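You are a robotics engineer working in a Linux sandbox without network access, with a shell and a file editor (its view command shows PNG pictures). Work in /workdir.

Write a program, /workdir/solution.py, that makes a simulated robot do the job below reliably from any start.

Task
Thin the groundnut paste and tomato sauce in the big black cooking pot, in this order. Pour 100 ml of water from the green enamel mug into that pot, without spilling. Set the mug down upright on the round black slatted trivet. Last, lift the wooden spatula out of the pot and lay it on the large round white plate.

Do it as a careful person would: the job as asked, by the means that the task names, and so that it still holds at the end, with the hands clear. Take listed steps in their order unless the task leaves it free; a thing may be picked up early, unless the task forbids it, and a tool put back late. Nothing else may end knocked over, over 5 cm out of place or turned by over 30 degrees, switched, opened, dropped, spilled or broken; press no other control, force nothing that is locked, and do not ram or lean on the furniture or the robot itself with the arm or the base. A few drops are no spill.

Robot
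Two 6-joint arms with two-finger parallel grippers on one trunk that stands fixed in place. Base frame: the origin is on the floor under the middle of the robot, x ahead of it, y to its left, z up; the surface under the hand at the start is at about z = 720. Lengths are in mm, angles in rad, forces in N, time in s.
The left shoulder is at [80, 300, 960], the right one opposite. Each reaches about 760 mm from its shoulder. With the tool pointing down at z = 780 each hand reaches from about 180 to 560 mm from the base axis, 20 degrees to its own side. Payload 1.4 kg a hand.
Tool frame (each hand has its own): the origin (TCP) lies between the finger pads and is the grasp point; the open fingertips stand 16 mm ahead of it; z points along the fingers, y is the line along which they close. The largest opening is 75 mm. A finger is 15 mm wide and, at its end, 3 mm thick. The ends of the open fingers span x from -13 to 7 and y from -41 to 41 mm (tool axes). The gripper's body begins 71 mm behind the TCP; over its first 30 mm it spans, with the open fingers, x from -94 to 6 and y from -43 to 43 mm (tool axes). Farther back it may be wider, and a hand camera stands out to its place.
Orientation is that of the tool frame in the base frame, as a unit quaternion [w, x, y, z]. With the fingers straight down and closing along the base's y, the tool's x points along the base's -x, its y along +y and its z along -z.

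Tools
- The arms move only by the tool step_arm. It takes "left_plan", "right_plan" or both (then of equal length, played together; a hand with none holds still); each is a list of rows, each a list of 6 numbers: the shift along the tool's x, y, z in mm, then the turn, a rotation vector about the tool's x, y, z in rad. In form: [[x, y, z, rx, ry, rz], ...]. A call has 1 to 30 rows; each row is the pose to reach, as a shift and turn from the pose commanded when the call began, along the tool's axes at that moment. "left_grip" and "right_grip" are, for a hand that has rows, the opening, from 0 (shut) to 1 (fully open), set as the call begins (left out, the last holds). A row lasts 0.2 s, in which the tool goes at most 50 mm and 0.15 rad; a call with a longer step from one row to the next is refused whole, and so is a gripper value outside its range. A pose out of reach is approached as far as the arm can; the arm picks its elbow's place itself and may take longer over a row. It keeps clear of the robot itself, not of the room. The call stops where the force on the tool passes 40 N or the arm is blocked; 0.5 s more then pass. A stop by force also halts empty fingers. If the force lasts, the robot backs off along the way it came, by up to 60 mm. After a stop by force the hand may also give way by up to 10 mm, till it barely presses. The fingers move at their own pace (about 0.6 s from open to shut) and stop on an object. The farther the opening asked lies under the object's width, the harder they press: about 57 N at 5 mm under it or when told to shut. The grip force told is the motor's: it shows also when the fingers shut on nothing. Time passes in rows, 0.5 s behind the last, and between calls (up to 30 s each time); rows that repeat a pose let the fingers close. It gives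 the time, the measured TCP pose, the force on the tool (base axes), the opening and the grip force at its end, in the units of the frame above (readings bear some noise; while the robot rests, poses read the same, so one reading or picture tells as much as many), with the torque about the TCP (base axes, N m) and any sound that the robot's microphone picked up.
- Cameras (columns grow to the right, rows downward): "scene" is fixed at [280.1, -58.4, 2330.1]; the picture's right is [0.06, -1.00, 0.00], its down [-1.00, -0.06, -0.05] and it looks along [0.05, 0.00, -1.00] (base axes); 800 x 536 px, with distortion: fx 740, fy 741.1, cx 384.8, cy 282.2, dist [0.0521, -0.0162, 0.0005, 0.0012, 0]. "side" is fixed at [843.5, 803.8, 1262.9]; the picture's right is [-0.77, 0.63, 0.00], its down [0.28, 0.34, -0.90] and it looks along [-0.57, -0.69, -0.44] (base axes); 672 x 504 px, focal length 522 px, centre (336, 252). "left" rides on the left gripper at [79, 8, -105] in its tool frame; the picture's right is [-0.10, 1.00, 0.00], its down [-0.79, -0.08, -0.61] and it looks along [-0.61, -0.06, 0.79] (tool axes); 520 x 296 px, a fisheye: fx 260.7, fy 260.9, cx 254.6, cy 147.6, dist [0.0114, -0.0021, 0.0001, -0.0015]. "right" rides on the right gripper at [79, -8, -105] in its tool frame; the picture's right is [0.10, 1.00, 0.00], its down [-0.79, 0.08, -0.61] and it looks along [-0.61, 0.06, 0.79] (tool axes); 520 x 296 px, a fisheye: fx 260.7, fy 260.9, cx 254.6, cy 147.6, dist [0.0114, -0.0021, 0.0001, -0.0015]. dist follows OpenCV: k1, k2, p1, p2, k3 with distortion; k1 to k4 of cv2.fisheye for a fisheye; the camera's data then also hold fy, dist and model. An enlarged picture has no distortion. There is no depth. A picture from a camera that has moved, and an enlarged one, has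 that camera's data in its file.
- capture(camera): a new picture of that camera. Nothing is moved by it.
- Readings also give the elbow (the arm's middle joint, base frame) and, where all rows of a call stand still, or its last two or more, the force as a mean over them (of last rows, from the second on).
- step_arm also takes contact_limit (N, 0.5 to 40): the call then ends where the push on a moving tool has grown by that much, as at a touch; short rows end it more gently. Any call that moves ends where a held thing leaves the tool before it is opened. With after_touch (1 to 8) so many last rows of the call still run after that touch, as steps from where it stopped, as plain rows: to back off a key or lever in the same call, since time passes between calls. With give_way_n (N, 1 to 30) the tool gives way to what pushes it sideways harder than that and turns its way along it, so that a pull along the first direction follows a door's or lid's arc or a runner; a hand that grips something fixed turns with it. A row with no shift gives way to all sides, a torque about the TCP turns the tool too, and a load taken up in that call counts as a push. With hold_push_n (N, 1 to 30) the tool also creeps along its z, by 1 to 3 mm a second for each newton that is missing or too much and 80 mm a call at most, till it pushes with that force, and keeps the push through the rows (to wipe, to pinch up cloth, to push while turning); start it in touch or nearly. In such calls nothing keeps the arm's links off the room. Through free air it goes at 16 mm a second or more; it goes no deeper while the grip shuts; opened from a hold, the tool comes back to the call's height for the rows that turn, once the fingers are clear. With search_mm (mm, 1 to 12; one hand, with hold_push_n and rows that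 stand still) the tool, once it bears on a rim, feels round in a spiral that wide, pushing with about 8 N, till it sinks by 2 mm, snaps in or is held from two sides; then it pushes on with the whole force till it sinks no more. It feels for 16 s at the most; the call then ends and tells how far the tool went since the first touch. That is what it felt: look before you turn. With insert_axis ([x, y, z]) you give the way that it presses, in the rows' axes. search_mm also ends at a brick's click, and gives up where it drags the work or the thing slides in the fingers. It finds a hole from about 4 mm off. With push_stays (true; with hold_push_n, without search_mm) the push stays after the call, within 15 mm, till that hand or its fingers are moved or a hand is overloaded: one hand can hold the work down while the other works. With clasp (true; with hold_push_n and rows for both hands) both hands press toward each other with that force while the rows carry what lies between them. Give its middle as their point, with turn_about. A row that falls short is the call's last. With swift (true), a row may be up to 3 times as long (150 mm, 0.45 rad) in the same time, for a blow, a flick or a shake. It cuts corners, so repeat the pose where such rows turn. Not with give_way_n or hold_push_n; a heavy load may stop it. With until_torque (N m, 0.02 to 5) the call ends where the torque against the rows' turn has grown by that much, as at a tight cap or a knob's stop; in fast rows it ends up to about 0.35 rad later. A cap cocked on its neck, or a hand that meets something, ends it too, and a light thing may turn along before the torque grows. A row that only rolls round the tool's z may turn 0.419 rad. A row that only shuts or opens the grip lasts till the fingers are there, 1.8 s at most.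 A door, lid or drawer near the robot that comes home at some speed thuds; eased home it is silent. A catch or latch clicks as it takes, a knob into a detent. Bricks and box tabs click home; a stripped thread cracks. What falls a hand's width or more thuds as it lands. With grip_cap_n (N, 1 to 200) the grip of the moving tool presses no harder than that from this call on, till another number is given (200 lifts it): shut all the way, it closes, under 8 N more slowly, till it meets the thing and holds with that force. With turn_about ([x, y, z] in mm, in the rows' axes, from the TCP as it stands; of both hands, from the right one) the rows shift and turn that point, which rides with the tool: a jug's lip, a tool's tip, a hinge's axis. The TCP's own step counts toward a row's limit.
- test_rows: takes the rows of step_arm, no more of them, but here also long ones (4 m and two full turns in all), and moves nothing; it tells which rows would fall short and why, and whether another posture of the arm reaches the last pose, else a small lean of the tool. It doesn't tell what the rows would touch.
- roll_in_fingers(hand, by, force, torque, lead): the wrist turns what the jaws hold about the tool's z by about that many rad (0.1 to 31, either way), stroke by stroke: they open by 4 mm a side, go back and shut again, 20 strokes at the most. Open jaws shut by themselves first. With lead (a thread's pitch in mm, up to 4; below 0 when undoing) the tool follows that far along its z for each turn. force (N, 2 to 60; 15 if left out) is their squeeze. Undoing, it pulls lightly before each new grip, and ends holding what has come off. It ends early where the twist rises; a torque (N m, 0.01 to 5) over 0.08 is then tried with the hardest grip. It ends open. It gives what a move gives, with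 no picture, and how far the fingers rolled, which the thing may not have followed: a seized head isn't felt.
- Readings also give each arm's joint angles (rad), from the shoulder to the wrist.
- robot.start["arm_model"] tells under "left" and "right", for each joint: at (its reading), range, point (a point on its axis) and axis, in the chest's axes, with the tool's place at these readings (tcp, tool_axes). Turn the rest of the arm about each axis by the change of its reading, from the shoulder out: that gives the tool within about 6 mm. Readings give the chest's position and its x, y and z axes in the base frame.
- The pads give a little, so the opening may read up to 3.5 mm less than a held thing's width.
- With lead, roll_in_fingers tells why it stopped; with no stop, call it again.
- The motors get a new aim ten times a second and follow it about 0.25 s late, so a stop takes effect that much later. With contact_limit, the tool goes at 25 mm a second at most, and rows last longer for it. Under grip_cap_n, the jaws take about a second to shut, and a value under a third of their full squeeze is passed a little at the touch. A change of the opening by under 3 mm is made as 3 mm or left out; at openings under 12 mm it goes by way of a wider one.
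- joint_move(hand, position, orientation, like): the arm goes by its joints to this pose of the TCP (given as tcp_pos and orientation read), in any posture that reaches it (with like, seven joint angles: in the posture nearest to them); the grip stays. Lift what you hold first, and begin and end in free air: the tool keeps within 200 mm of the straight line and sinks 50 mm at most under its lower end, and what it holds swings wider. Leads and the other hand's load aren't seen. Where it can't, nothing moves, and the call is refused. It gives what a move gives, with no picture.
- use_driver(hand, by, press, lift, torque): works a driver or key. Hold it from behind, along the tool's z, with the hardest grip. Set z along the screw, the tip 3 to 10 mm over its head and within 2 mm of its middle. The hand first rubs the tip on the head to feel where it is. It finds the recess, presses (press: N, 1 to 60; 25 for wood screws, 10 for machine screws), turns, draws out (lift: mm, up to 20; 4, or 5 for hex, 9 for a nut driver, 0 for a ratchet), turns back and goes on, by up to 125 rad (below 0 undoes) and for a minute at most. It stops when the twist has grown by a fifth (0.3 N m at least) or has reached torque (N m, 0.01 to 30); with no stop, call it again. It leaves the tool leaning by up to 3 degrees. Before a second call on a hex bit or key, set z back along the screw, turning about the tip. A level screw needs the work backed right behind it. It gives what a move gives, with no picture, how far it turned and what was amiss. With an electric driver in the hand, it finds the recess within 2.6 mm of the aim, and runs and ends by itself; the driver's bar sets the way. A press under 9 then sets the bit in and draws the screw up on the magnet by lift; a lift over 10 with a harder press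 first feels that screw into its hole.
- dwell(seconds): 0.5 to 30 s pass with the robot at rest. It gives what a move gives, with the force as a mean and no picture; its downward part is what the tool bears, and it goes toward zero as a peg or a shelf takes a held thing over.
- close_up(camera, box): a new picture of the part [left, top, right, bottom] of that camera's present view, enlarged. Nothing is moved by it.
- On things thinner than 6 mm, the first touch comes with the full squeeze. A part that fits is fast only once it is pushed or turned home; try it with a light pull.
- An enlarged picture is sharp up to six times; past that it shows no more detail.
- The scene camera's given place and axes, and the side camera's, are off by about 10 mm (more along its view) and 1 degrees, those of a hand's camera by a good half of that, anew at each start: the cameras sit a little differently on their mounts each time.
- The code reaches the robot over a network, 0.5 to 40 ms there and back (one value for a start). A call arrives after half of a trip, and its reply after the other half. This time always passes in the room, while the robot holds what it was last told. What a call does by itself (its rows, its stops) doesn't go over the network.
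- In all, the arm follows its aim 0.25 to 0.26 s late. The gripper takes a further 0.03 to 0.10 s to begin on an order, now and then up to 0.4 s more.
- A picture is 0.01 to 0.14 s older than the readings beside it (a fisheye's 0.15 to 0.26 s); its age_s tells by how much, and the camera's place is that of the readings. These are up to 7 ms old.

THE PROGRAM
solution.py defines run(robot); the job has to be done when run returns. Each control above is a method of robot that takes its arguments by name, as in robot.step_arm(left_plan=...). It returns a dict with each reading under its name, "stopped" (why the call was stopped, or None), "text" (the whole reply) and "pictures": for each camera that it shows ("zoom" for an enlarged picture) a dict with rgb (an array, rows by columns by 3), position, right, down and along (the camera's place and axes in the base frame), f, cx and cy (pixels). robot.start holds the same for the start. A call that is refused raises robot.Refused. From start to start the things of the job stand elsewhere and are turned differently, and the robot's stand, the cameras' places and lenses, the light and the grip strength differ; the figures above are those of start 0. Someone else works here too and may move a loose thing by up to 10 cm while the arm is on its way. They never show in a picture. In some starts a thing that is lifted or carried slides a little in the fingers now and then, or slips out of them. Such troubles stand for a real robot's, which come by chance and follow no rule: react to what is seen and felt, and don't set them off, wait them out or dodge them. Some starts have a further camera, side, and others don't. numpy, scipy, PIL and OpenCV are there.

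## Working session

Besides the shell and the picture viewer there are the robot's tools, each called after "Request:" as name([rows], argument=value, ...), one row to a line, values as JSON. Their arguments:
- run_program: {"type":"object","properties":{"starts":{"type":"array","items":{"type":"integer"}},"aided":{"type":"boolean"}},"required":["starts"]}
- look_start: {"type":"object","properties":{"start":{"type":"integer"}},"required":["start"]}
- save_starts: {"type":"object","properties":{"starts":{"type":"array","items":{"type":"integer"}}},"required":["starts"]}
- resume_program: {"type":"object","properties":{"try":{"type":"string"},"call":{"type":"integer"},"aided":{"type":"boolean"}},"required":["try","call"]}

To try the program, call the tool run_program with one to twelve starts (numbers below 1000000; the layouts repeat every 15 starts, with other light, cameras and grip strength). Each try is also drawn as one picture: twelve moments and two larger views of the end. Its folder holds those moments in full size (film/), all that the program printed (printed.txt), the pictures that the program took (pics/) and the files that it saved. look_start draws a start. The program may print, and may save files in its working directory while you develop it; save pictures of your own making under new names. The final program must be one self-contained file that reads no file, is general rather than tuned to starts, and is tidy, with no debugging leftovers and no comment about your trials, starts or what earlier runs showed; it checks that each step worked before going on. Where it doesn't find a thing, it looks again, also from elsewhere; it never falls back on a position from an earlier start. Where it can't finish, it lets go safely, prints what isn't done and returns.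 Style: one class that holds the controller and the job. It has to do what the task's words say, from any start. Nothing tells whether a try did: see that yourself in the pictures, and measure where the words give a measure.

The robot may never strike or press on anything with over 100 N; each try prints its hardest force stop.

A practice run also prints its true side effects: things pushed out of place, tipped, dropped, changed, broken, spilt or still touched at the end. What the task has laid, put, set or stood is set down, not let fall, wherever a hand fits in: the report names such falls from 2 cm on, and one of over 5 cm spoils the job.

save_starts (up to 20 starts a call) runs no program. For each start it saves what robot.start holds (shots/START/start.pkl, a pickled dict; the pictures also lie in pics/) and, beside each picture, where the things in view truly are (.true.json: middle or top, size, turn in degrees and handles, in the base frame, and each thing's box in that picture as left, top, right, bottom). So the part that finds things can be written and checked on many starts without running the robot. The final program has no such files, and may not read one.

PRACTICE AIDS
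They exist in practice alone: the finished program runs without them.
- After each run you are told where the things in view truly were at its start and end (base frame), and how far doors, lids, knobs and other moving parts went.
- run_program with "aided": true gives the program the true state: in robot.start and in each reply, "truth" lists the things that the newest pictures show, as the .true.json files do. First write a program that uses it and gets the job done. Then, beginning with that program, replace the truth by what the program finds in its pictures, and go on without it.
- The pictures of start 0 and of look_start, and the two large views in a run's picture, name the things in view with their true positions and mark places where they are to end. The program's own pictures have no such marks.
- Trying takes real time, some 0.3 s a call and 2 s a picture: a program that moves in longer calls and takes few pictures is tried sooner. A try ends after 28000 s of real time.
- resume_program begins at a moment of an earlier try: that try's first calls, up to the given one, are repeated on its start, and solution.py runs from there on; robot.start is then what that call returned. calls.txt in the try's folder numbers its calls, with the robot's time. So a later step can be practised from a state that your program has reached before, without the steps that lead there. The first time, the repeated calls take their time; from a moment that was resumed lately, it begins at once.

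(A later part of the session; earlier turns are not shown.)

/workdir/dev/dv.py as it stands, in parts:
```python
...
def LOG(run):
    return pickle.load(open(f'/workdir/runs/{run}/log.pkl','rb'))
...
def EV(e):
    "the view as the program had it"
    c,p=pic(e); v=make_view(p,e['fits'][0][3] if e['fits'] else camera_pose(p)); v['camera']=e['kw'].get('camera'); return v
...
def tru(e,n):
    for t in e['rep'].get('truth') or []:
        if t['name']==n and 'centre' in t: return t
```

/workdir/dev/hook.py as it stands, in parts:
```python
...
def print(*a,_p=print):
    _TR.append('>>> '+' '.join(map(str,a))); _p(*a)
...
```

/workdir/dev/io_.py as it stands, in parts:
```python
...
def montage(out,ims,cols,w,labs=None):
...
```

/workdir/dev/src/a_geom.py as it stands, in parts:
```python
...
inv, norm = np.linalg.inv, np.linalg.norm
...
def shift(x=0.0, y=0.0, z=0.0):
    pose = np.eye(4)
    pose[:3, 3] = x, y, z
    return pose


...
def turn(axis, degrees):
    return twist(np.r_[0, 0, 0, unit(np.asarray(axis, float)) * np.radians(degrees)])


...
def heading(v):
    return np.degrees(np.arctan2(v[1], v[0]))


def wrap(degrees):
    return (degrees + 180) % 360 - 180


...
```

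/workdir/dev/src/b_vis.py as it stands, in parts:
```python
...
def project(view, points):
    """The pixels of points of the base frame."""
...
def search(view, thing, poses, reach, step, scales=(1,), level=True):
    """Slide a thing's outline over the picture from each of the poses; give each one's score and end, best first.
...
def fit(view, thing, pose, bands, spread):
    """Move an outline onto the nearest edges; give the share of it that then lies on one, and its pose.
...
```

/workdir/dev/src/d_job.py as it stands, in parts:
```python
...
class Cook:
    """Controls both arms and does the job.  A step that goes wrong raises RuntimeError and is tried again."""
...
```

```bash
cd /workdir/runs; sed -n 12,50p 012_start13/trace.txt | cut -c1-200; echo ---- 7; sed -n 12,62p 012_start7/trace.txt | cut -c1-170; echo ---10; grep -B3 -A3 -m2 'NOT FOUND' 012_start10/trace.txt | cut -c1-170;  grep -m2 'NOT FOUND' 012_start1[24]/trace.txt; grep 'fit spatula' 012_start[678]/trace.txt | grep 'tilt [0-9]\.'
```

```text
      fit spatula 0.97 [435.3 -57.  819.3] tilt 33.4@63 yaw 63 moved 6.5
      fit trivet 1.00 [ 476.7 -461.6  744.2] tilt 0.8@63 yaw 12 moved 232.7
8 spot/spot_mug/enlarge close_up scene mug[ 533 -251  760]y9t0 ula[420 -38 816]y64t34
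      fit mug 0.99 [ 535.6 -273.4  810.3] tilt 0.4@56 yaw 3 moved 12.1
      handle 0.98 9
9 t16.8 inspect_mug/travel/carry r n19 p[ 487.5 -266.9  929.9] F[-5.6  0.2 -1.4] o75.1 g0.1  
10 take_mug/inspect_mug capture right mug[ 533 -251  760]y9t0 ula[420 -38 816]y64t34
      fit mug 0.96 [ 520.7 -255.3  796.7] tilt 1.2@96 yaw 0 moved 27.2
11 take_mug/inspect_mug/enlarge close_up right mug[ 533 -251  760]y9t0 ula[420 -38 816]y64t34
      fit mug 0.87 [ 521.7 -254.5  796.1] tilt 0.5@118 yaw 0 moved 1.4
      water 0.087 47.6
12 t18.2 take_mug/grip r n1 p[ 488.2 -267.1  929. ] F[-5.8 -0.6 -0.9] o41.9 g0.1  
13 t20.7 take_mug r n10 p[ 489.9 -298.4  831.4] F[-3.9  0.1  1.8] o41.9 g0.0  
14 take_mug/see_mug_near capture right mug[ 533 -251  760]y9t0 ula[420 -38 816]y64t34
      fit mug 0.88 [ 521.4 -253.1  795.9] tilt 0.4@-139 yaw 6 moved 1.5
15 t24.2 take_mug/steer r n11 p[ 525.7 -294.5  782.9] F[-4.7 -0.6  1.7] o41.9 g0.0  
16 t25.2 take_mug/grip r n1 p[ 527.6 -293.6  783.9] F[-3.3 -0.1  2.2] o18.0 g0.0  
17 t26.1 take_mug/grip r n1 p[ 527.4 -293.3  783.7] F[-3.5  0.   1.9] o7.2 g59.2  
18 t28.4 take_mug/carry r n9 p[ 522.6 -294.9  805.7] F[ 0.6 -0.1 -5.1] o7.2 g60.3  
19 pour/check_pinch/see_mug_near capture right mug[ 531 -257  783]y7t5 ula[420 -38 816]y64t34
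      fit mug 0.71 [ 523.9 -255.6  820.2] tilt 5.4@-84 yaw 5 moved 5.4
20 t34.2 watch_pot/travel/carry l n23 p[ 539.7  288.3 1006.9] F[ 1.8 -0.5  1.7] o75.1 g0.0  
21 t35.4 pour/watch_pot/grip l n1 p[ 540.2  288.5 1007.1] F[-2.8 -1.  -0.2] o0.0 g46.0  
22 pour/watch_pot capture left mug[ 531 -257  784]y6t5 ula[420 -38 816]y64t34
      fit pot 0.95 [482.3  33.  833.4] tilt 3.2@-136 yaw -0 moved 6.2
23 t37.9 pour/carry_to/carry r n28 p[ 532.1 -296.5  917.1] F[-0.6 -0.4 -0.1] o0.0 g45.7 stopped in row 7 (right hand): the held thing left the tool; the commanded pose is now the measured one 
>>> Trouble: stopped in row 7 (right hand): the held thing left the tool; the commanded pose is now the measured one.
24 t39.0 back_off/wait l n3 p[ 540.1  288.  1007.3] F[-0.1  0.2 -0.3] o0.0 g46.3  
25 t40.2 back_off/wait r n3 p[ 532.1 -296.5  917.1] F[ 0.1 -0.2  0.1] o0.0 g45.9  
26 t45.3 park/travel/carry l n23 p[178.8 557.1 985.1] F[2.  0.4 0.3] o0.0 g46.2  
27 t49.6 park/travel/carry r n19 p[ 180.5 -558.5  986.3] F[-1.4  2.9 -1. ] o0.0 g45.7  
28 take_mug/survey capture scene mug[ 570 -316  755]y-15t88 ula[420 -38 816]y64t34
      fit pot 1.00 [495.   16.4 839. ] tilt 0.5@96 yaw -3 moved 116.2
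      fit spatula 0.97 [435.2 -56.9 818.7] tilt 33.4@64 yaw 63 moved 6.2
      fit trivet 0.99 [ 475.4 -463.5  745. ] tilt 0.9@45 yaw 10 moved 233.9
29 spot/spot_mug/enlarge close_up scene mug[ 570 -316  755]y-15t88 ula[420 -38 816]y64t34
      fit mug 0.28 [ 577.  -333.1  796.6] tilt 0.1@-119 yaw 1 moved 2.0 NOT FOUND
30 spot/spot_mug/enlarge close_up scene mug[ 570 -316  755]y-15t88 ula[420 -38 816]y64t34
      fit mug 0.15 [638.3 165.1 800.2] tilt 0.1@17 yaw 4 moved 2.3 NOT FOUND
---- 7
      fit spatula 0.99 [470.1 -15.7 822.3] tilt 33.2@63 yaw 63 moved 8.3
      fit trivet 0.94 [ 505.5 -474.6  737.6] tilt 0.7@-5 yaw 11 moved 257.3
8 spot/spot_mug/enlarge close_up scene mug[ 623 -237  760]y-88t0 ula[470 -35 816]y64t34
      fit mug 0.98 [ 619.9 -205.5  801.7] tilt 0.4@-67 yaw -6 moved 3.4
      handle 0.99 -89
9 t17.1 inspect_mug/travel/carry r n21 p[ 543.6 -209.6  913.4] F[-7.8 -1.5 -1.4] o75.0 g0.0  
10 take_mug/inspect_mug capture right mug[ 623 -237  760]y-88t0 ula[470 -35 816]y64t34
      fit mug 0.94 [ 623.9 -222.9  799. ] tilt 2.7@106 yaw 0 moved 18.1
11 take_mug/inspect_mug/enlarge close_up right mug[ 623 -237  760]y-88t0 ula[470 -35 816]y64t34
      fit mug 0.85 [ 625.2 -222.2  798.3] tilt 2.4@114 yaw 0 moved 1.6
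      water 0.110 39.6
12 t18.9 take_mug/grip r n1 p[ 543.7 -209.7  913.4] F[-5.4 -1.4 -1.1] o42.0 g0.0  
13 t22.4 take_mug r n15 p[ 632.4 -273.3  837.2] F[ 1.1 -1.4  0. ] o42.0 g0.2  
14 take_mug/see_mug_near capture right mug[ 623 -237  760]y-88t0 ula[470 -35 816]y64t34
      fit mug 0.82 [ 622.9 -216.8  793.1] tilt 1.1@87 yaw 48 moved 7.8
15 t24.6 take_mug/steer r n5 p[ 634.7 -268.3  829. ] F[-1.   0.   2.1] o42.0 g0.1  
16 take_mug/see_mug_near capture right mug[ 623 -237  760]y-88t0 ula[470 -35 816]y64t34
      fit mug 0.85 [ 622.7 -216.8  793.2] tilt 1.1@85 yaw 48 moved 0.3
17 t28.0 take_mug/steer r n11 p[ 647.7 -250.9  790.6] F[-12.   -0.7   5.7] o41.8 g0.0  
18 t29.5 take_mug/steer r n5 p[ 647.3 -250.4  790.9] F[-14.9  -3.    9.4] o41.4 g0.1  
19 t31.1 take_mug/steer r n5 p[ 648.2 -249.5  790.1] F[-12.5  -5.5  13.2] o41.0 g0.0  
20 t36.6 take_mug/grip r n1 p[ 654.7 -254.1  788.5] F[-5.4 -7.4 11.6] o22.9 g25.3  
21 t42.1 take_mug/grip r n1 p[ 654.8 -253.9  788.6] F[-4.6 -6.2 11.3] o22.6 g48.7  
>>> Trouble: the fingers missed the wall of the mug.
22 t43.2 back_off/wait l n3 p[180.5 558.  984.9] F[ 0.1  0.3 -0.4] o75.0 g0.0  
23 t44.3 back_off/wait r n3 p[ 654.8 -253.9  788.6] F[-6.  -6.9 11.7] o22.4 g48.2  
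24 t45.2 back_off/release/grip r n1 p[ 649.8 -250.   789.6] F[-10.7  -7.2  12.7] o37.6 g0.1  
25 t48.8 back_off/release r n15 p[ 637.  -270.1  908.9] F[-5.4  0.2 -0.1] o38.4 g0.0  
26 t53.9 park/travel/carry r n23 p[ 180.6 -558.3  985.1] F[ 0.8  1.4 -1.9] o38.4 g0.1  
27 take_mug/survey capture scene mug[ 612 -234  760]y-79t0 ula[470 -35 816]y64t34
      fit pot 0.97 [528.8  56.3 838. ] tilt 0.2@-46 yaw 2 moved 159.1
      fit spatula 0.98 [469.9 -15.7 821.5] tilt 33.1@64 yaw 63 moved 7.7
      fit trivet 0.92 [ 505.5 -474.6  737.6] tilt 0.8@-6 yaw 12 moved 257.2
28 spot/spot_mug/enlarge close_up scene mug[ 612 -234  760]y-79t0 ula[470 -35 816]y64t34
      fit mug 0.99 [ 607.4 -202.4  801.9] tilt 0.4@-77 yaw -4 moved 3.4
      handle 0.99 -79
29 t60.8 inspect_mug/travel/carry r n21 p[ 530.6 -205.5  909.7] F[-8.1 -2.8 -1.4] o38.4 g0.1  
30 take_mug/inspect_mug capture right mug[ 612 -234  760]y-79t0 ula[470 -35 816]y64t34
      fit mug 0.92 [ 612.  -220.1  798.2] tilt 2.6@112 yaw -0 moved 18.7
31 take_mug/inspect_mug/enlarge close_up right mug[ 612 -234  760]y-79t0 ula[470 -35 816]y64t34
      fit mug 0.83 [ 612.7 -219.5  798.2] tilt 2.4@115 yaw -0 moved 1.0
      water 0.112 39.6
32 t62.5 take_mug/grip r n1 p[ 530.7 -205.5  909.8] F[-6.2 -2.2 -0.5] o42.4 g0.0  
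33 t66.3 take_mug r n16 p[ 588.4 -247.9  840.9] F[-0.2  0.1  1.9] o42.4 g0.0  
34 take_mug/see_mug_near capture right mug[ 612 -234  760]y-79t0 ula[470 -35 816]y64t34
      fit mug 0.90 [ 612.9 -221.8  796.2] tilt 2.9@111 yaw -40 moved 3.0
35 t68.6 take_mug/steer r n5 p[ 587.  -254.9  831.1] F[-0.5  0.2  2.2] o42.4 g0.2  
36 take_mug/see_mug_near capture right mug[ 612 -234  760]y-79t0 ula[470 -35 816]y64t34
      fit mug 0.88 [ 612.2 -218.4  796.5] tilt 2.9@112 yaw -40 moved 3.5
37 t71.7 take_mug/steer r n9 p[ 587.7 -249.6  784.8] F[ 0.8 -0.2  2.4] o42.4 g0.0  
38 t72.6 take_mug/grip r n1 p[ 588.5 -248.5  784.3] F[ 1.1 -0.1  1.4] o18.4 g0.0  
---10
110 t173.5 park/travel/carry l n14 p[180.2 558.2 985.5] F[ 0.4 -1.1 -0.8] o54.2 g0.1  
111 lay_spatula/survey capture scene mug[ 400 -425  778]y40t0 ula[380 450 748]y62t0
      fit plate 0.94 [389.  438.9 747.2] tilt 0.1@-161 yaw 7 moved 189.2
      fit spatula 0.44 [645.6  39.1 810.9] tilt 33.8@-92 yaw -94 moved 27.4 NOT FOUND
112 t177.8 park/travel/carry l n7 p[ 85.1 584.4 986. ] F[1.6 1.9 0.8] o54.2 g0.2  
113 t179.8 park/travel/carry r n7 p[  85.8 -585.4  987.8] F[ 0.2 -1.3  2.5] o38.2 g0.0  
114 lay_spatula/survey capture scene mug[ 400 -425  778]y40t0 ula[380 450 748]y62t0
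      fit spatula 0.48 [649.7  60.6 819.2] tilt 33.9@-93 yaw -85 moved 4.8 NOT FOUND
115 t184.1 park/travel/carry l n7 p[177.2 557.  984.3] F[-0.6 -2.4 -1.4] o54.2 g0.1  
116 t187.2 park/travel/carry r n13 p[ 327.  -396.7  984.3] F[ 2.1 -2.1 -0.6] o38.2 g0.1  
117 lay_spatula/survey capture right mug[ 400 -425  778]y40t0 ula[380 450 748]y62t0
012_start12/trace.txt:      fit spatula 0.57 [ 688.4 -213.8  745.8] tilt 0.4@-178 yaw 87 moved 8.1 NOT FOUND
012_start12/trace.txt:      fit spatula 0.52 [ 688.8 -212.3  745.5] tilt 0.3@163 yaw 86 moved 7.0 NOT FOUND
012_start14/trace.txt:      fit spatula 0.38 [ 670.1 -230.3  744.3] tilt 0.1@-63 yaw 83 moved 24.4 NOT FOUND
012_start14/trace.txt:      fit spatula 0.44 [ 670.1 -230.2  744.5] tilt 0.2@40 yaw 83 moved 24.2 NOT FOUND
012_start6/trace.txt:      fit spatula 0.80 [402.  424.3 739.2] tilt 0.3@-42 yaw 95 moved 6.0
012_start7/trace.txt:      fit spatula 0.53 [337.3  74.3 740.5] tilt 0.3@151 yaw 84 moved 1.5 NOT FOUND
012_start7/trace.txt:      fit spatula 0.55 [337.1  75.7 739.8] tilt 0.2@174 yaw 83 moved 2.8 NOT FOUND
012_start7/trace.txt:      fit spatula 0.86 [456.6 354.4 749. ] tilt 5.5@-72 yaw 72 moved 11.9
012_start8/trace.txt:      fit spatula 0.84 [422.4 426.5 740.6] tilt 0.3@-47 yaw 66 moved 3.8
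```

```bash
cd /workdir/dev; python - <<'E'
from dv import *
ims=[];labs=[]
for r in (6,7,8,10,12,14):
    L=LOG('012_start%d'%r)
    i=[i for i,e in enumerate(L) if e['who'].startswith('lay_spatula/survey') and e['kw'].get('camera')=='scene'][1]
    v=EV(L[i]); c=project(v,np.array(tru(L[i],'dinner plate')['centre'],float)).astype(int)
    sl=(slice(max(c[1]-100,0),c[1]+100),slice(max(c[0]-100,0),c[0]+100))
    ims+= [v['rgb'][sl],np.clip(v['wood'][sl]*1.4,0,255)]; labs+=[r,'']
L=LOG('012_start7'); v=EV(L[8]); ims.append(v['rgb']); labs.append('mug7')
L=LOG('012_start13'); v=EV(L[29]); ims.append(v['rgb']); labs.append('mug13')
montage('a.png',ims[0:12:2]+ims[12:13]+ims[1:12:2]+ims[13:],7,220,labs[0:12:2]+labs[12:13]+labs[1:12:2]+labs[13:])
E
```

```text
(no output)
```

View /workdir/view/a.png

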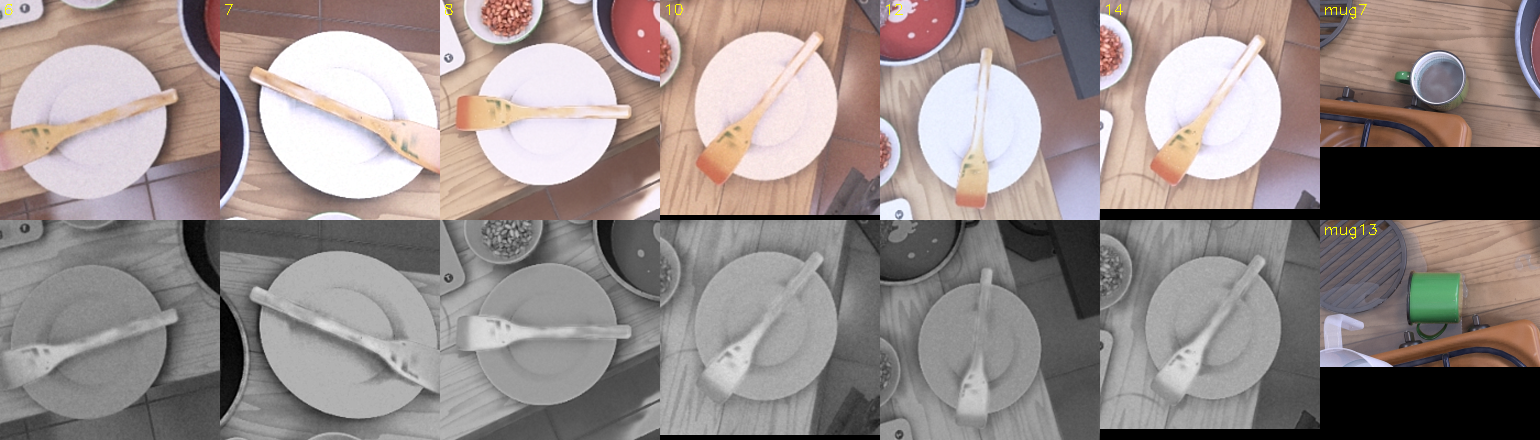

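```bash
cd /workdir/dev; cat > t_flat.py <<'E'
from dv import *
import dv
c=Cook.__new__(Cook)
turns=[turn(Z,y) for y in range(0,360,4)]
for r in ['012_start%d'%k for k in (6,7,8,10,12,14)]+['009_start3','009_start5','009_start11']:
    L=LOG(r)
    i=[i for i,e in enumerate(L) if 'spatula' in e['who'] and 'survey' in e['who'] and e['kw'].get('camera')=='scene'][1]
    v=EV(L[i]); R,G,B=np.moveaxis(v['rgb'],-1,0); t=tru(L[i],'wooden spatula'); out=[]
    for ch in (v['wood'],np.maximum(R+.5*G-1.3*B,0)+10,np.maximum(.6*R+G-1.35*B,0)+10,np.maximum(R+G-1.5*B,0)):
        w=dict(v,wood=ch.astype(np.float32))
        m=search(w,'spatula',[shift(420,200,740)@x for x in turns],380,3)
        good=[k for k in m if norm(k[1][:2,3]-t['centre'][:2])<60 and abs(wrap(heading(k[1][:,0])-t['yaw']))<10]
        bad=[k for k in m if norm(k[1][:2,3]-t['centre'][:2])>100]
        sh=max(fit(w,'spatula',good[0][1]@turn(Z,y),(4,2,1.5),(20,20,3,.5,.5,6))[0] for y in(-2,0,2)) if good else 0
        out.append('%.2f/%.2f s%.2f'%(good[0][0] if good else 0,bad[0][0] if bad else 0,sh))
    print(r,' | '.join(out))
E
python t_flat.py
```

```text
012_start6 0.63/0.47 s0.81 | 0.77/0.49 s0.94 | 0.76/0.48 s0.95 | 0.74/0.50 s0.96
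012_start7 0.54/0.61 s0.67 | 0.78/0.55 s0.88 | 0.75/0.55 s0.87 | 0.73/0.62 s0.83
012_start8 0.58/0.47 s0.81 | 0.76/0.50 s0.84 | 0.74/0.48 s0.84 | 0.70/0.50 s0.87
012_start10 0.42/0.44 s0.64 | 0.56/0.44 s0.89 | 0.56/0.44 s0.87 | 0.53/0.45 s0.84
012_start12 0.44/0.61 s0.60 | 0.69/0.65 s0.89 | 0.66/0.64 s0.87 | 0.61/0.66 s0.79
012_start14 0.48/0.52 s0.67 | 0.63/0.55 s0.90 | 0.64/0.53 s0.91 | 0.61/0.55 s0.90
009_start3 0.67/0.54 s0.72 | 0.82/0.59 s0.88 | 0.81/0.58 s0.89 | 0.78/0.56 s0.89
009_start5 0.61/0.59 s0.67 | 0.77/0.56 s0.89 | 0.75/0.56 s0.87 | 0.72/0.62 s0.86
009_start11 0.67/0.56 s0.77 | 0.82/0.61 s0.80 | 0.81/0.60 s0.77 | 0.78/0.59 s0.83
```

```bash
cd /workdir/dev; wc -l src/*.py; cat src/a_geom.py; cat build.sh; cat hook.py
```

```text
   96 src/a_geom.py
  218 src/b_vis.py
  103 src/c_arm.py
  733 src/d_job.py
 1150 total
"""Pour 100 ml of water from the mug into the pot, stand the mug on the trivet, lay the spatula on the plate.

The scene camera gives rough places.  The hand cameras, calibrated on their own fingertips, give exact ones:
known outlines (rims, the spatula) are fitted to the edges in their pictures.  The right hand pinches the mug's
wall and pours, while the left hand's camera measures the mug's tilt; the left hand then moves the spatula.
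Lengths are in mm, volumes in ml, forces in N, and angles in degrees wherever they are written out.
"""
import contextlib
import itertools

import cv2
import numpy as np
from scipy.ndimage import gaussian_filter1d
from scipy.optimize import brentq
from scipy.spatial.transform import Rotation

X, Y, Z = np.eye(3)
inv, norm = np.linalg.inv, np.linalg.norm

POUR_ML, LEEWAY_ML = 100.0, 8.0  # what is to be poured, and how far from that it may be
TABLE_Z = 720.0
MUG_RIM, MUG_BEAD, MUG_BORE, MUG_HEIGHT = 43.2, 1.45, 38.9, 78.5
MUG_FLOOR, STAIN_DEPTH = 76.0, 24.4  # below the rim
LIP_HEAD = 5.0  # how high the water stands over the lip when it stops running
MOST_TILT = 83.0
POT_BORE, POT_HEIGHT = 141.0, 118.5
PLATE_RADIUS, PLATE_HEIGHT = 135.5, 24.0
TRIVET_RADIUS, TRIVET_HEIGHT = 91.0, 18.0
# Half the spatula's width along its length, from the handle's end to the blade's edge.
SPATULA = np.array([[-165, 12.6], [-60, 11.8], [20, 11.2], [39, 12.2], [51, 15.5], [64, 22.3], [78, 28.3],
                    [98, 31.7], [124, 33.2], [145, 33.2]])
# The outline of one open finger as its camera sees it (tool frame), from the inner edge round the tip.
FINGER = np.array([[-38.3, 37.5, -28], [-6.5, 37.5, 16], [3.9, 37.5, 16], [3.9, 40.6, 16], [3, 46.1, -9.9],
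                   [3, 53.8, -28]])


# ---------------------------------------------------------------- geometry

def unit(v):
    return v / norm(v, axis=-1, keepdims=True)


def shift(x=0.0, y=0.0, z=0.0):
    pose = np.eye(4)
    pose[:3, 3] = x, y, z
    return pose


def twist(move):
    """The pose made of a shift and a rotation vector."""
    pose = shift(*move[:3])
    pose[:3, :3] = Rotation.from_rotvec(move[3:]).as_matrix()
    return pose


def untwist(pose):
    return np.r_[pose[:3, 3], Rotation.from_matrix(pose[:3, :3]).as_rotvec()]


def turn(axis, degrees):
    return twist(np.r_[0, 0, 0, unit(np.asarray(axis, float)) * np.radians(degrees)])


def apply(pose, points):
    return points @ pose[:3, :3].T + pose[:3, 3]


def spin(degrees):
    """The level unit vector (or vectors) at this heading."""
    angle = np.radians(degrees)
    return np.stack([np.cos(angle), np.sin(angle), np.zeros_like(angle)], -1)


def heading(v):
    return np.degrees(np.arctan2(v[1], v[0]))


def wrap(degrees):
    return (degrees + 180) % 360 - 180


def angle_between(a, b):
    return np.degrees(np.arccos(np.clip(unit(a) @ unit(b), -1, 1)))


def fingers_down(yaw, pitch):
    """The tool's orientation with its fingers pitched forward from straight down, heading along yaw."""
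    return turn(Z, yaw) @ turn(Y, 180 - pitch)


def facing(pose, yaw):
    """The pose of a round thing, turned about its own axis so that its x heads along yaw."""
    side = unit(np.cross(pose[:3, 2], spin(yaw)))
    turned = pose.copy()
    turned[:3, 0], turned[:3, 1] = np.cross(side, pose[:3, 2]), side
    return turned
#!/bin/bash
cd /workdir/dev; if [ "$1" = final ]; then cat src/*.py > ../solution.py; else cat src/*.py hook.py $@ > ../solution.py; fi; python -m py_compile ../solution.py && echo built


# ======== development logging (not part of the final program)
import pickle as _pk, sys as _sys, traceback as _tb, time as _tm
np.set_printoptions(precision=1,suppress=True,linewidth=200)
_LOG=[]; _TR=[]
def _who():
    f=_sys._getframe(2); n=[]
    while f:
        if 'self' in f.f_locals and type(f.f_locals['self']).__name__=='Cook' and f.f_code.co_name not in('run','_run','persist','<lambda>','<genexpr>','pour_and_stand','play','tip','move','look','<listcomp>'): n.append(f.f_code.co_name)
        f=f.f_back
    return '/'.join(n[::-1][-3:])
class _Proxy:
    def __init__(s,r): s._r=r; s.start=r.start; s.Refused=r.Refused; s._n=0; s._keep('start',{},r.start,'')
    def _keep(s,name,kw,rep,who):
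        d={k:v for k,v in rep.items() if k!='pictures'}
        d['pictures']={c:dict({k:v for k,v in p.items() if k!='rgb'},png=cv2.imencode('.png',p['rgb'])[1]) for c,p in (rep.get('pictures') or {}).items()}
        _LOG.append(dict(name=name,kw=kw,rep=d,who=who,fits=[]))
    def __getattr__(s,name):
        def call(**kw):
            who=_who(); rep=getattr(s._r,name)(**kw); s._keep(name,kw,rep,who); i=len(_LOG)-1
            if name=='step_arm':
                h='left' if 'left_plan' in kw else 'right'
                _TR.append(f"{i} t{rep['t']} {who} {h[0]} n{len(kw[h+'_plan'])} p{np.array(rep[h+'_tcp_pos'])} F{np.array(rep[h+'_wrist_force'])} o{rep[h+'_opening']} g{rep[h+'_grip_force']} {rep['stopped'] or ''} {[ (k[:30],rep[k]) for k in rep if 'reach' in k or 'sound' in k or 'heard' in k or 'micro' in k] or ''}")
            else:
                tr=[f"{t['name'][-3:]}{np.array(t['centre']).astype(int)}y{t.get('yaw'):.0f}t{t.get('tilt')}" for t in rep.get('truth') or [] if 'centre' in t and t['name'] in('enamel mug','wooden spatula')]
                _TR.append(f"{i} {who} {name} {kw.get('camera')} {' '.join(tr)}")
            return rep
        return call
_fit0,_wd0,_hh0=fit,water_depth,handle_heading
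_BUF=[None]
def _note(view,thing,pose,sh,T):
    _LOG[-1]['fits'].append((thing,sh,T,view['pose'],view['rgb'].shape,view['f']))
    _TR.append(f"      fit {thing} {sh:.2f} {T[:3,3]} tilt {angle_between(T[:3,2],Z):.1f}@{heading(T[:,2]):.0f} yaw {heading(T[:,0]):.0f} moved {norm(T[:3,3]-pose[:3,3]):.1f}")
def fit(view,thing,pose,*a):
    sh,T=_fit0(view,thing,pose,*a)
    if _BUF[0] is None: _note(view,thing,pose,sh,T)
    else: _BUF[0].append((sh,T))
    return sh,T
_find0=Cook.find
def _find(self,view,thing,guess,*a,**k):
    _BUF[0]=[]; o=_find0(self,view,thing,guess,*a,**k); b=_BUF[0]; _BUF[0]=None
    _note(view,thing,guess,*max(b,key=lambda x:x[0])); _LOG[-1].setdefault('finds',[]).append((thing,guess,a,k))
    if o is None: _TR[-1]+=' NOT FOUND'
    return o
Cook.find=_find
def print(*a,_p=print):
    _TR.append('>>> '+' '.join(map(str,a))); _p(*a)
def water_depth(*a):
    o=_wd0(*a); _TR.append(f"      water {o[0]:.3f} {o[1]:.1f}"); return o
def handle_heading(*a):
    o=_hh0(*a); _TR.append(f"      handle {o[0]:.2f} {o[1]}"); return o
_stm=Cook.see_tipped_mug
def _stm2(self,*a):
    o=_stm(self,*a); _TR.append(f"      TILT {angle_between(o[1][:3,2],Z):.2f}@{heading(o[1][:,2]):.0f} rel {o[1][:3,3]-self.places['pot'][:3,3]}"); return o
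Cook.see_tipped_mug=_stm2
def run(robot):
    t=_tm.process_time()
    try: Cook(_Proxy(robot)).run()
    except Exception: _TR.append(_tb.format_exc()); print(_tb.format_exc()[-900:])
    finally:
        _TR.append('cpu %.0f'%(_tm.process_time()-t))
        _pk.dump(_LOG,open('log.pkl','wb')); open('trace.txt','w').write('\n'.join(_TR)+'\n')
```

```bash
cd /workdir/dev; cat src/b_vis.py
```

```text
# ---------------------------------------------------------------- pictures

def camera_pose(picture):
    pose = shift(*picture['position'])
    pose[:3, :3] = Rotation.from_matrix(np.array([picture[k] for k in ('right', 'down', 'along')]).T).as_matrix()
    return pose


def project(view, points):
    """The pixels of points of the base frame."""
    local = (points - view['pose'][:3, 3]) @ view['pose'][:3, :3]
    depth = local[..., 2:]
    if view.get('model') == 'fisheye':
        radius = norm(local[..., :2], axis=-1, keepdims=True) + 1e-9
        angle = np.arctan2(radius, depth)
        flat = local[..., :2] / radius * angle * np.polyval([*view['dist'][::-1], 1], angle ** 2)
    else:
        flat = local[..., :2] / np.maximum(depth, 1e-3)
        if view.get('model') == 'radial':
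            k1, k2, p1, p2, k3 = view['dist']
            square = np.minimum((flat ** 2).sum(-1, keepdims=True), 1)
            flat = flat * (np.polyval([k3, k2, k1, 1], square) + 2 * (flat @ [p2, p1])[..., None]) + square * [p2, p1]
    return flat * [view['f'], view.get('fy', view['f'])] + [view['cx'], view['cy']]


def sample(image, pixels):
    """The image's values at a grid of pixels; not a number outside it."""
    return cv2.remap(image, pixels.astype(np.float32), None, cv2.INTER_LINEAR, borderValue=(np.nan,) * 4)


def ring(radius, bead, inner, outer):
    """The outline of a round rim.

    inner and outer weigh its two edges, each on the far and on the near side; above zero if the rim is darker.
    """
    out = spin(np.arange(0, 360, 3))

    def outline(eye):
        sight = unit(eye - radius * out)
        side = unit(np.cross(np.cross(Z, out), sight)) * np.sign(eye[2])
        near = (sight * out).sum(1, keepdims=True) > 0.35
        edges = [(radius * out + sign * bead * side, np.where(near, weights[1], weights[0]) * sign * side)
                 for sign, weights in ((-1, inner), (1, outer)) if weights]
        return tuple(np.concatenate(part) for part in zip(*edges))
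    return outline


def polyline(corners, spacing):
    """Evenly spaced points on a line through the corners, with the line's direction at each."""
    run = np.r_[0, np.cumsum(norm(np.diff(corners, axis=0), axis=1))]
    at = np.arange(spacing / 2, run[-1], spacing)
    points = np.stack([np.interp(at, run, axis) for axis in corners.T], -1)
    return points, unit(np.diff(corners, axis=0))[np.searchsorted(run, at) - 1]


def spatula_outline(eye):
    half = np.c_[SPATULA, np.zeros(len(SPATULA))]
    points, along = polyline(np.r_[half[::-1], half * [1, -1, 1]], 3.0)
    return points, unit(np.cross(along, points - eye)) * np.sign(eye[2])


def finger_outline(eye):
    parts = []
    for side in (1, -1):
        points, along = polyline(FINGER * [1, side, 1], 1.5)
        parts.append((points, side * unit(np.cross(along, points - eye))))
    return tuple(np.concatenate(part) for part in zip(*parts))


# Each outline, with the channel of the picture in which it shows best and the contrast of a clear edge there.
OUTLINES = {
    'mug': (ring(MUG_RIM, MUG_BEAD, (1, 0.1), (0.15, 1)), 'enamel', 0.04),
    'pot': (ring(POT_BORE + 0.7, 0.7, (-1, -1), None), 'blue', 0.06),
    'plate': (ring(PLATE_RADIUS, 0, None, (-1, -1)), 'blue', 0.06),
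    'trivet': (ring(TRIVET_RADIUS, 0, None, (1, 0.5)), 'warmth', 0.12),
    'spatula': (spatula_outline, 'wood', 0.04),
    'fingers': (finger_outline, 'red', 0.04),
}


def search(view, thing, poses, reach, step, scales=(1,), level=True):
    """Slide a thing's outline over the picture from each of the poses; give each one's score and end, best first.

    It slides in its own plane if level, or else across the line of sight, and is also tried nearer and farther.
    """
    outline, image, contrast = OUTLINES[thing]
    found = []
    for pose in poses:
        plane = pose.copy()
        if not level:
            plane[:3, 2] = unit(view['pose'][:3, 3] - pose[:3, 3])
            plane = facing(plane, heading(plane[:, 2]) + 90)
        eye, local = inv(plane)[:3] @ view['pose'][:, 3], inv(plane) @ pose
        points, across = outline(inv(pose)[:3] @ view['pose'][:, 3])
        before_lens = apply(local, points)[:, 2] / eye[2] < 0.5
        points, across = points[before_lens], across[before_lens]
        flat, nudged = (eye + (p - eye) * eye[2] / (eye[2] - p[:, 2:])
                        for p in (apply(local, points), apply(local, points + 0.01 * across)))
        ways = (unit(nudged - flat) * norm(across, axis=1)[:, None] / norm(across, axis=1).sum())[:, :2]
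        size = np.ceil(abs(flat[:, :2]).max(0) * max(scales) / step).astype(int) + 2
        slide = int(reach / step)
        grid = np.stack(np.meshgrid(*(np.arange(-n - slide, n + slide + 1) * step for n in size), [0]), -1)[:, :, 0]
        shades = cv2.GaussianBlur(sample(view[image], project(view, apply(plane, grid))), (5, 5), 0.9)
        slope = np.nan_to_num(np.stack(np.gradient(shades)[::-1], -1) / (abs(shades[..., None]) + 15))
        slope /= norm(slope, axis=-1, keepdims=True) + contrast
        best = -np.inf, pose
        for scale in scales:
            kernel = np.zeros((2 * size[1] + 1, 2 * size[0] + 1, 2), np.float32)
            columns, rows = (np.round(flat[:, :2] * scale / step).astype(int) + size).T
            np.add.at(kernel, (rows, columns), ways)
            _, score, _, spot = cv2.minMaxLoc(cv2.matchTemplate(slope, kernel, cv2.TM_CCORR))
            if score > best[0]:
                centre = np.r_[(np.array(spot) - slide) * step, 0]
                best = score, plane @ shift(*(eye + (centre - eye) / scale)) @ local
        found.append(best)
    return sorted(found, key=lambda match: -match[0])


def nearest_edges(image, pixels, normals, band):
    """How far along its normal each pixel lies from an edge that brightens that way, and that edge's contrast."""
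    offsets = np.arange(-band - 1, band + 1.1, 0.5)
    profiles = sample(image, pixels[:, None] + offsets[:, None] * normals[:, None])
    rise = np.nan_to_num(np.gradient(profiles, axis=1) / (abs(profiles).mean(1, keepdims=True) + 15))
    peaks = rise[:, 1:-1] * (rise[:, 1:-1] >= rise[:, :-2]) * (rise[:, 1:-1] > rise[:, 2:])
    rows, index = np.arange(len(rise)), (peaks * np.exp(-0.5 * (offsets[1:-1] / band) ** 2)).argmax(1)
    before, top, after = (rise[rows, index + k] for k in range(3))
    finer = np.clip((before - after) / np.minimum(before - 2 * top + after, -1e-9), -2, 2) / 4
    return offsets[index + 1] + finer, peaks[rows, index]


def fit(view, thing, pose, bands, spread):
    """Move an outline onto the nearest edges; give the share of it that then lies on one, and its pose.

    bands are the ever narrower reaches (mm) of the search; spread says how far the pose may go, in mm along
    its axes and in degrees about them.
    """
    first, (outline, image, contrast) = pose, OUTLINES[thing]
    spread = np.array(spread) * np.repeat([1, np.pi / 180], 3)
    smooth = cv2.GaussianBlur(view[image], (5, 5), 0.7)
    for band in np.repeat(bands, 2):
        points, across = outline(inv(pose)[:3] @ view['pose'][:, 3])
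        pixels = project(view, apply(pose, points))
        normals = (project(view, apply(pose, points + 0.01 * unit(across))) - pixels) * 100
        band, normals = max(2.0, band * np.median(norm(normals, axis=1))), unit(normals)
        gaps, rise = nearest_edges(smooth, pixels, normals, band)
        clarity = np.minimum(rise / contrast, 1)
        effect = np.stack([((project(view, apply(pose @ twist(nudge), points)) - pixels) * normals).sum(1)
                           for nudge in np.diag(spread) * 1e-4], -1) * 1e4
        strain, tolerance, move = untwist(inv(first) @ pose) / spread, max(0.4, band / 5), np.zeros(6)
        for _ in range(10):
            weight = norm(across, axis=1) * clarity / (tolerance ** 2 + (gaps - effect @ move) ** 2)
            move = np.linalg.solve((effect.T * weight) @ effect + np.eye(6), (effect.T * weight) @ gaps - strain)
        pose = pose @ twist(move * spread)
    on_edge = (clarity > 0.2) & (abs(gaps - effect @ move) < 2.5 * tolerance)
    shown = np.isfinite(sample(smooth, pixels[:, None] + [[-band], [band]] * normals[:, None])).all(1)
    weights = norm(across, axis=1)
    return weights @ on_edge / max(weights @ shown, 0.4 * weights.sum()), pose


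def make_view(picture, pose):
    """A picture with its camera's pose and the channels that outlines are sought in."""
    rgb = picture['rgb'].astype(np.float32)
    red, green, blue = np.moveaxis(rgb, -1, 0)
    mug = cv2.dilate((cv2.blur(greenness(rgb), (3, 3)) > 0.08).astype(np.uint8), np.ones((3, 3), np.uint8))
    channels = {'red': red, 'blue': blue, 'wood': 0.2 * red + 1.3 * green - blue,
                'enamel': rgb.mean(-1) + 4 * np.maximum(green - np.maximum(red, blue) - 2, 0),
                'warmth': np.where(mug, np.float32(np.nan), np.maximum(2 * red - 1.6 * blue, 0) + 10)}
    return dict(picture, rgb=rgb, pose=pose, **channels)


def leaning(pose, degrees):
    """The pose, and the pose tipped to each of eight sides."""
    return [pose] + [pose @ turn(spin(way), degrees) for way in range(0, 360, 45)]


def greenness(rgb):
    return (rgb[..., 1] - np.maximum(rgb[..., 0], rgb[..., 2])) / (rgb[..., 1] + 20)


def handle_heading(view, mug):
    """Which way the mug's handle points, from a picture taken high above it."""
    ways = np.arange(360)
    grid = np.arange(56, 72, 2)[:, None, None] * spin(ways) - 22 * Z
    green = np.nan_to_num(greenness(sample(view['rgb'], project(view, mug[:3, 3] + grid)))) > 0.06
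    share = gaussian_filter1d(green.mean(0), 3, mode='wrap')
    return share.max(), wrap(ways[(share - gaussian_filter1d(share, 20, mode='wrap')).argmax()])


def clutter_beside(view, plate, headings):
    """How much of the table is taken just outside the plate, at each of these headings."""
    ways = np.arange(0, 360, 2)
    grid = np.arange(148, 190, 4)[:, None, None] * spin(ways) + np.r_[plate[:2, 3], TABLE_Z + 30]
    colour = np.log(sample(view['rgb'], project(view, grid)) + 10)
    odd = np.nan_to_num(norm(colour - np.nanmedian(colour, axis=(0, 1)), axis=-1)) > 0.5
    clutter = gaussian_filter1d((odd & (grid[..., 0] > 300)).mean(0), 5, mode='wrap')
    return np.interp(headings, ways, clutter, period=360)


def water_depth(view, mug):
    """How far below the rim the water meets the far wall, which is bluer under it; with the step's clearness."""
    mug = facing(mug, heading(mug[:3, 3] - view['pose'][:3, 3]))
    eye = inv(mug)[:3] @ view['pose'][:, 3]
    depths = np.arange(10, MUG_FLOOR, 0.2)
    wall = MUG_BORE * spin(np.arange(-55, 55.1, 0.5)) - depths[:, None, None] * Z
    passage = eye + (wall - eye) * eye[2] / (eye[2] - wall[..., 2:])
    colour = np.log(sample(view['rgb'], project(view, apply(mug, wall))) + 5)
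    colour[norm(passage, axis=-1) > MUG_BORE - 1] = np.nan
    seen = np.isfinite(colour[..., 0]).sum(1) > 60
    depths, colour = depths[seen], colour[seen]
    change = np.diff(colour @ [-1, 0.3, 0.7], axis=0)
    tint = np.r_[0, np.cumsum(np.nanmean(np.clip(change, -0.05, 0.05), axis=1))]
    rise = gaussian_filter1d(tint, 2.5, order=1)
    lag = np.arange(len(tint))
    step = tint[np.minimum(lag + 5, lag[-1])] - tint[np.maximum(lag - 5, 0)]
    step[abs(depths - STAIN_DEPTH - 1.5) < 3] *= 0.3
    near = abs(lag - step.argmax()) <= 5
    return step.max(), depths[(rise * near).argmax()]
```

```bash
cd /workdir/dev; cat src/c_arm.py
```

```text
# ---------------------------------------------------------------- the arms

SHOULDER = {'left': np.array([60.0, 300.0, 960.0]), 'right': np.array([60.0, -300.0, 960.0])}
BEAM = np.array([[-65.0, -430.0, 840.0], [170.0, 430.0, 900.0]])
# Balls (x, y, z, radius) that stand for the hand and for the things that it carries, each in its own frame.
HAND_BALLS = np.array([[-15, 45, -55, 25], [-15, -45, -55, 25], [-44, 0, -85, 50], [-44, 0, -150, 42],
                       [-100, 0, -165, 45], [35, 0, -112, 15], [92, 0, -112, 24]], float)
MUG_BALLS = np.array([[*(28 * spin(way))[:2], z, 17] for way in range(0, 360, 45) for z in (-14, -65)]
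                     + [[60, 0, -25, 16], [55, 0, -50, 16]])
SPATULA_BALLS = np.array([[x, 0, 0, 12] for x in range(-155, 70, 25)] + [[x, y, 0, 10] for x in (95, 125, 158)
                                                                        for y in (-24, 24)], float)


def placed(pose, balls):
    """Balls as they lie when their frame has this pose, or each of these poses."""
    centres = balls[:, :3] @ np.swapaxes(pose[..., :3, :3], -1, -2) + pose[..., None, :3, 3]
    return np.concatenate([centres, np.broadcast_to(balls[:, 3:], centres.shape[:-1] + (1,))], -1)


def reach_margin(hand, poses):
    """How far the tool's poses lie inside the arm's reach, in mm, with a joint's 0.01 rad counted as 2 mm."""
    x, z = poses[..., :3, 0], poses[..., :3, 2]
    wrist = poses[..., :3, 3] - 166.2 * z - 44.3 * x - SHOULDER[hand]
    ahead = unit(wrist * [1, 1, 0])
    side = np.cross(Z, ahead)
    pitch = np.arctan2((z * ahead).sum(-1), z[..., 2]) % (2 * np.pi)
    link = np.sin(pitch)[..., None] * ahead + np.cos(pitch)[..., None] * Z
    hinge = np.cross(side, link)
    roll = np.arctan2((np.cross(hinge, x) * z).sum(-1), (hinge * x).sum(-1))
    lean = np.arcsin(np.clip((z * side).sum(-1), -1, 1))
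    out, up = ((wrist - 74 * link) * ahead).sum(-1) - 20, (wrist - 74 * link)[..., 2]
    upper, lower, span = 264.0, 252.2, np.hypot(out, up)
    elbow = np.arccos(np.clip((span ** 2 - upper ** 2 - lower ** 2) / (2 * upper * lower), -1, 1))
    bend = pitch - np.arctan2(out, up) + np.arctan2(lower * np.sin(elbow), upper + lower * np.cos(elbow)) - elbow - 0.24
    joints = np.min([1.536 - abs(bend), 1.536 - abs(lean), 2.059 - abs(roll), 2.75 - elbow], 0)
    return np.minimum(2 * (upper + lower - span), 200 * joints)


def about_shoulder(hand, degrees):
    return shift(*SHOULDER[hand]) @ turn(Z, degrees) @ shift(*-SHOULDER[hand])


def bearing(hand, pose):
    """The heading of a pose's origin as seen from the hand's shoulder."""
    return heading(pose[:3, 3] - SHOULDER[hand])


def sweep(hand, start, end, fractions):
    """Poses on the way from start to end, swinging round the shoulder."""
    first, last = bearing(hand, start), bearing(hand, end)
    start, end = about_shoulder(hand, -first) @ start, about_shoulder(hand, -last) @ end
    fractions = np.asarray(fractions)[:, None]
    swing = Rotation.from_rotvec(np.radians(first + fractions * (last - first)) * Z).as_matrix()
    twisted = start[:3, :3] @ Rotation.from_rotvec(fractions * untwist(inv(start) @ end)[3:]).as_matrix()
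    arm = start[:3, 3] + fractions * (end - start)[:3, 3] - SHOULDER[hand]
    poses = np.tile(np.eye(4), (len(fractions), 1, 1))
    poses[:, :3, :3], poses[:, :3, 3] = swing @ twisted, (swing @ arm[..., None])[..., 0] + SHOULDER[hand]
    return poses


def trace(hand, route, step, ease=False):
    """Poses along a route, step mm (or a quarter as many degrees) apart; closer at its ends if eased."""
    legs = list(zip(route, route[1:]))
    moves = [untwist(inv(start) @ end) for start, end in legs]
    marks = np.cumsum([0] + [max(norm(move[:3]), 4 * np.degrees(norm(move[3:])), 1e-3) for move in moves])
    count = int(np.ceil(marks[-1] / step)) + 2 * ease
    speed = np.minimum(np.minimum(np.arange(count, 0, -1), np.arange(1, count + 1)), 3 if ease else 1)
    at = np.interp(np.cumsum(speed) / speed.sum() * marks[-1], marks, np.arange(len(marks)))
    leg = np.minimum(at.astype(int), len(legs) - 1)
    return np.concatenate([sweep(hand, *legs[k], at[leg == k] - k) for k in np.unique(leg)])


def offset_by(pose, offset):
    """The pose shifted, and turned about its own origin, along the base's axes."""
    moved = pose.copy()
    moved[..., :3, :3] = Rotation.from_rotvec(offset[..., 3:]).as_matrix() @ pose[..., :3, :3]
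    moved[..., :3, 3] += offset[..., :3]
    return moved


def offset_between(pose, goal):
    return np.r_[(goal - pose)[:3, 3], Rotation.from_matrix(goal[:3, :3] @ pose[:3, :3].T).as_rotvec()]


# ---------------------------------------------------------------- water

def volume_at(depth):
    """The water in the upright mug when it stands this far below the rim."""
    return np.pi * MUG_BORE ** 2 * (MUG_FLOOR - depth) / 1000


def volume_held(tilt):
    """The water that stays in the mug at this tilt."""
    across = np.linspace(-MUG_BORE, MUG_BORE, 200)
    tilt = np.radians(tilt)
    height = np.clip(MUG_FLOOR + LIP_HEAD / np.cos(tilt) - (MUG_RIM - across) * np.tan(tilt), 0, MUG_FLOOR)
    return volume_at(MUG_FLOOR - np.average(height, weights=np.sqrt(np.maximum(MUG_BORE ** 2 - across ** 2, 0))))


def tilt_holding(volume):
    volume = np.clip(volume, volume_held(MOST_TILT), volume_held(10))
    return brentq(lambda tilt: volume_held(tilt) - volume, 9, MOST_TILT + 1)
```

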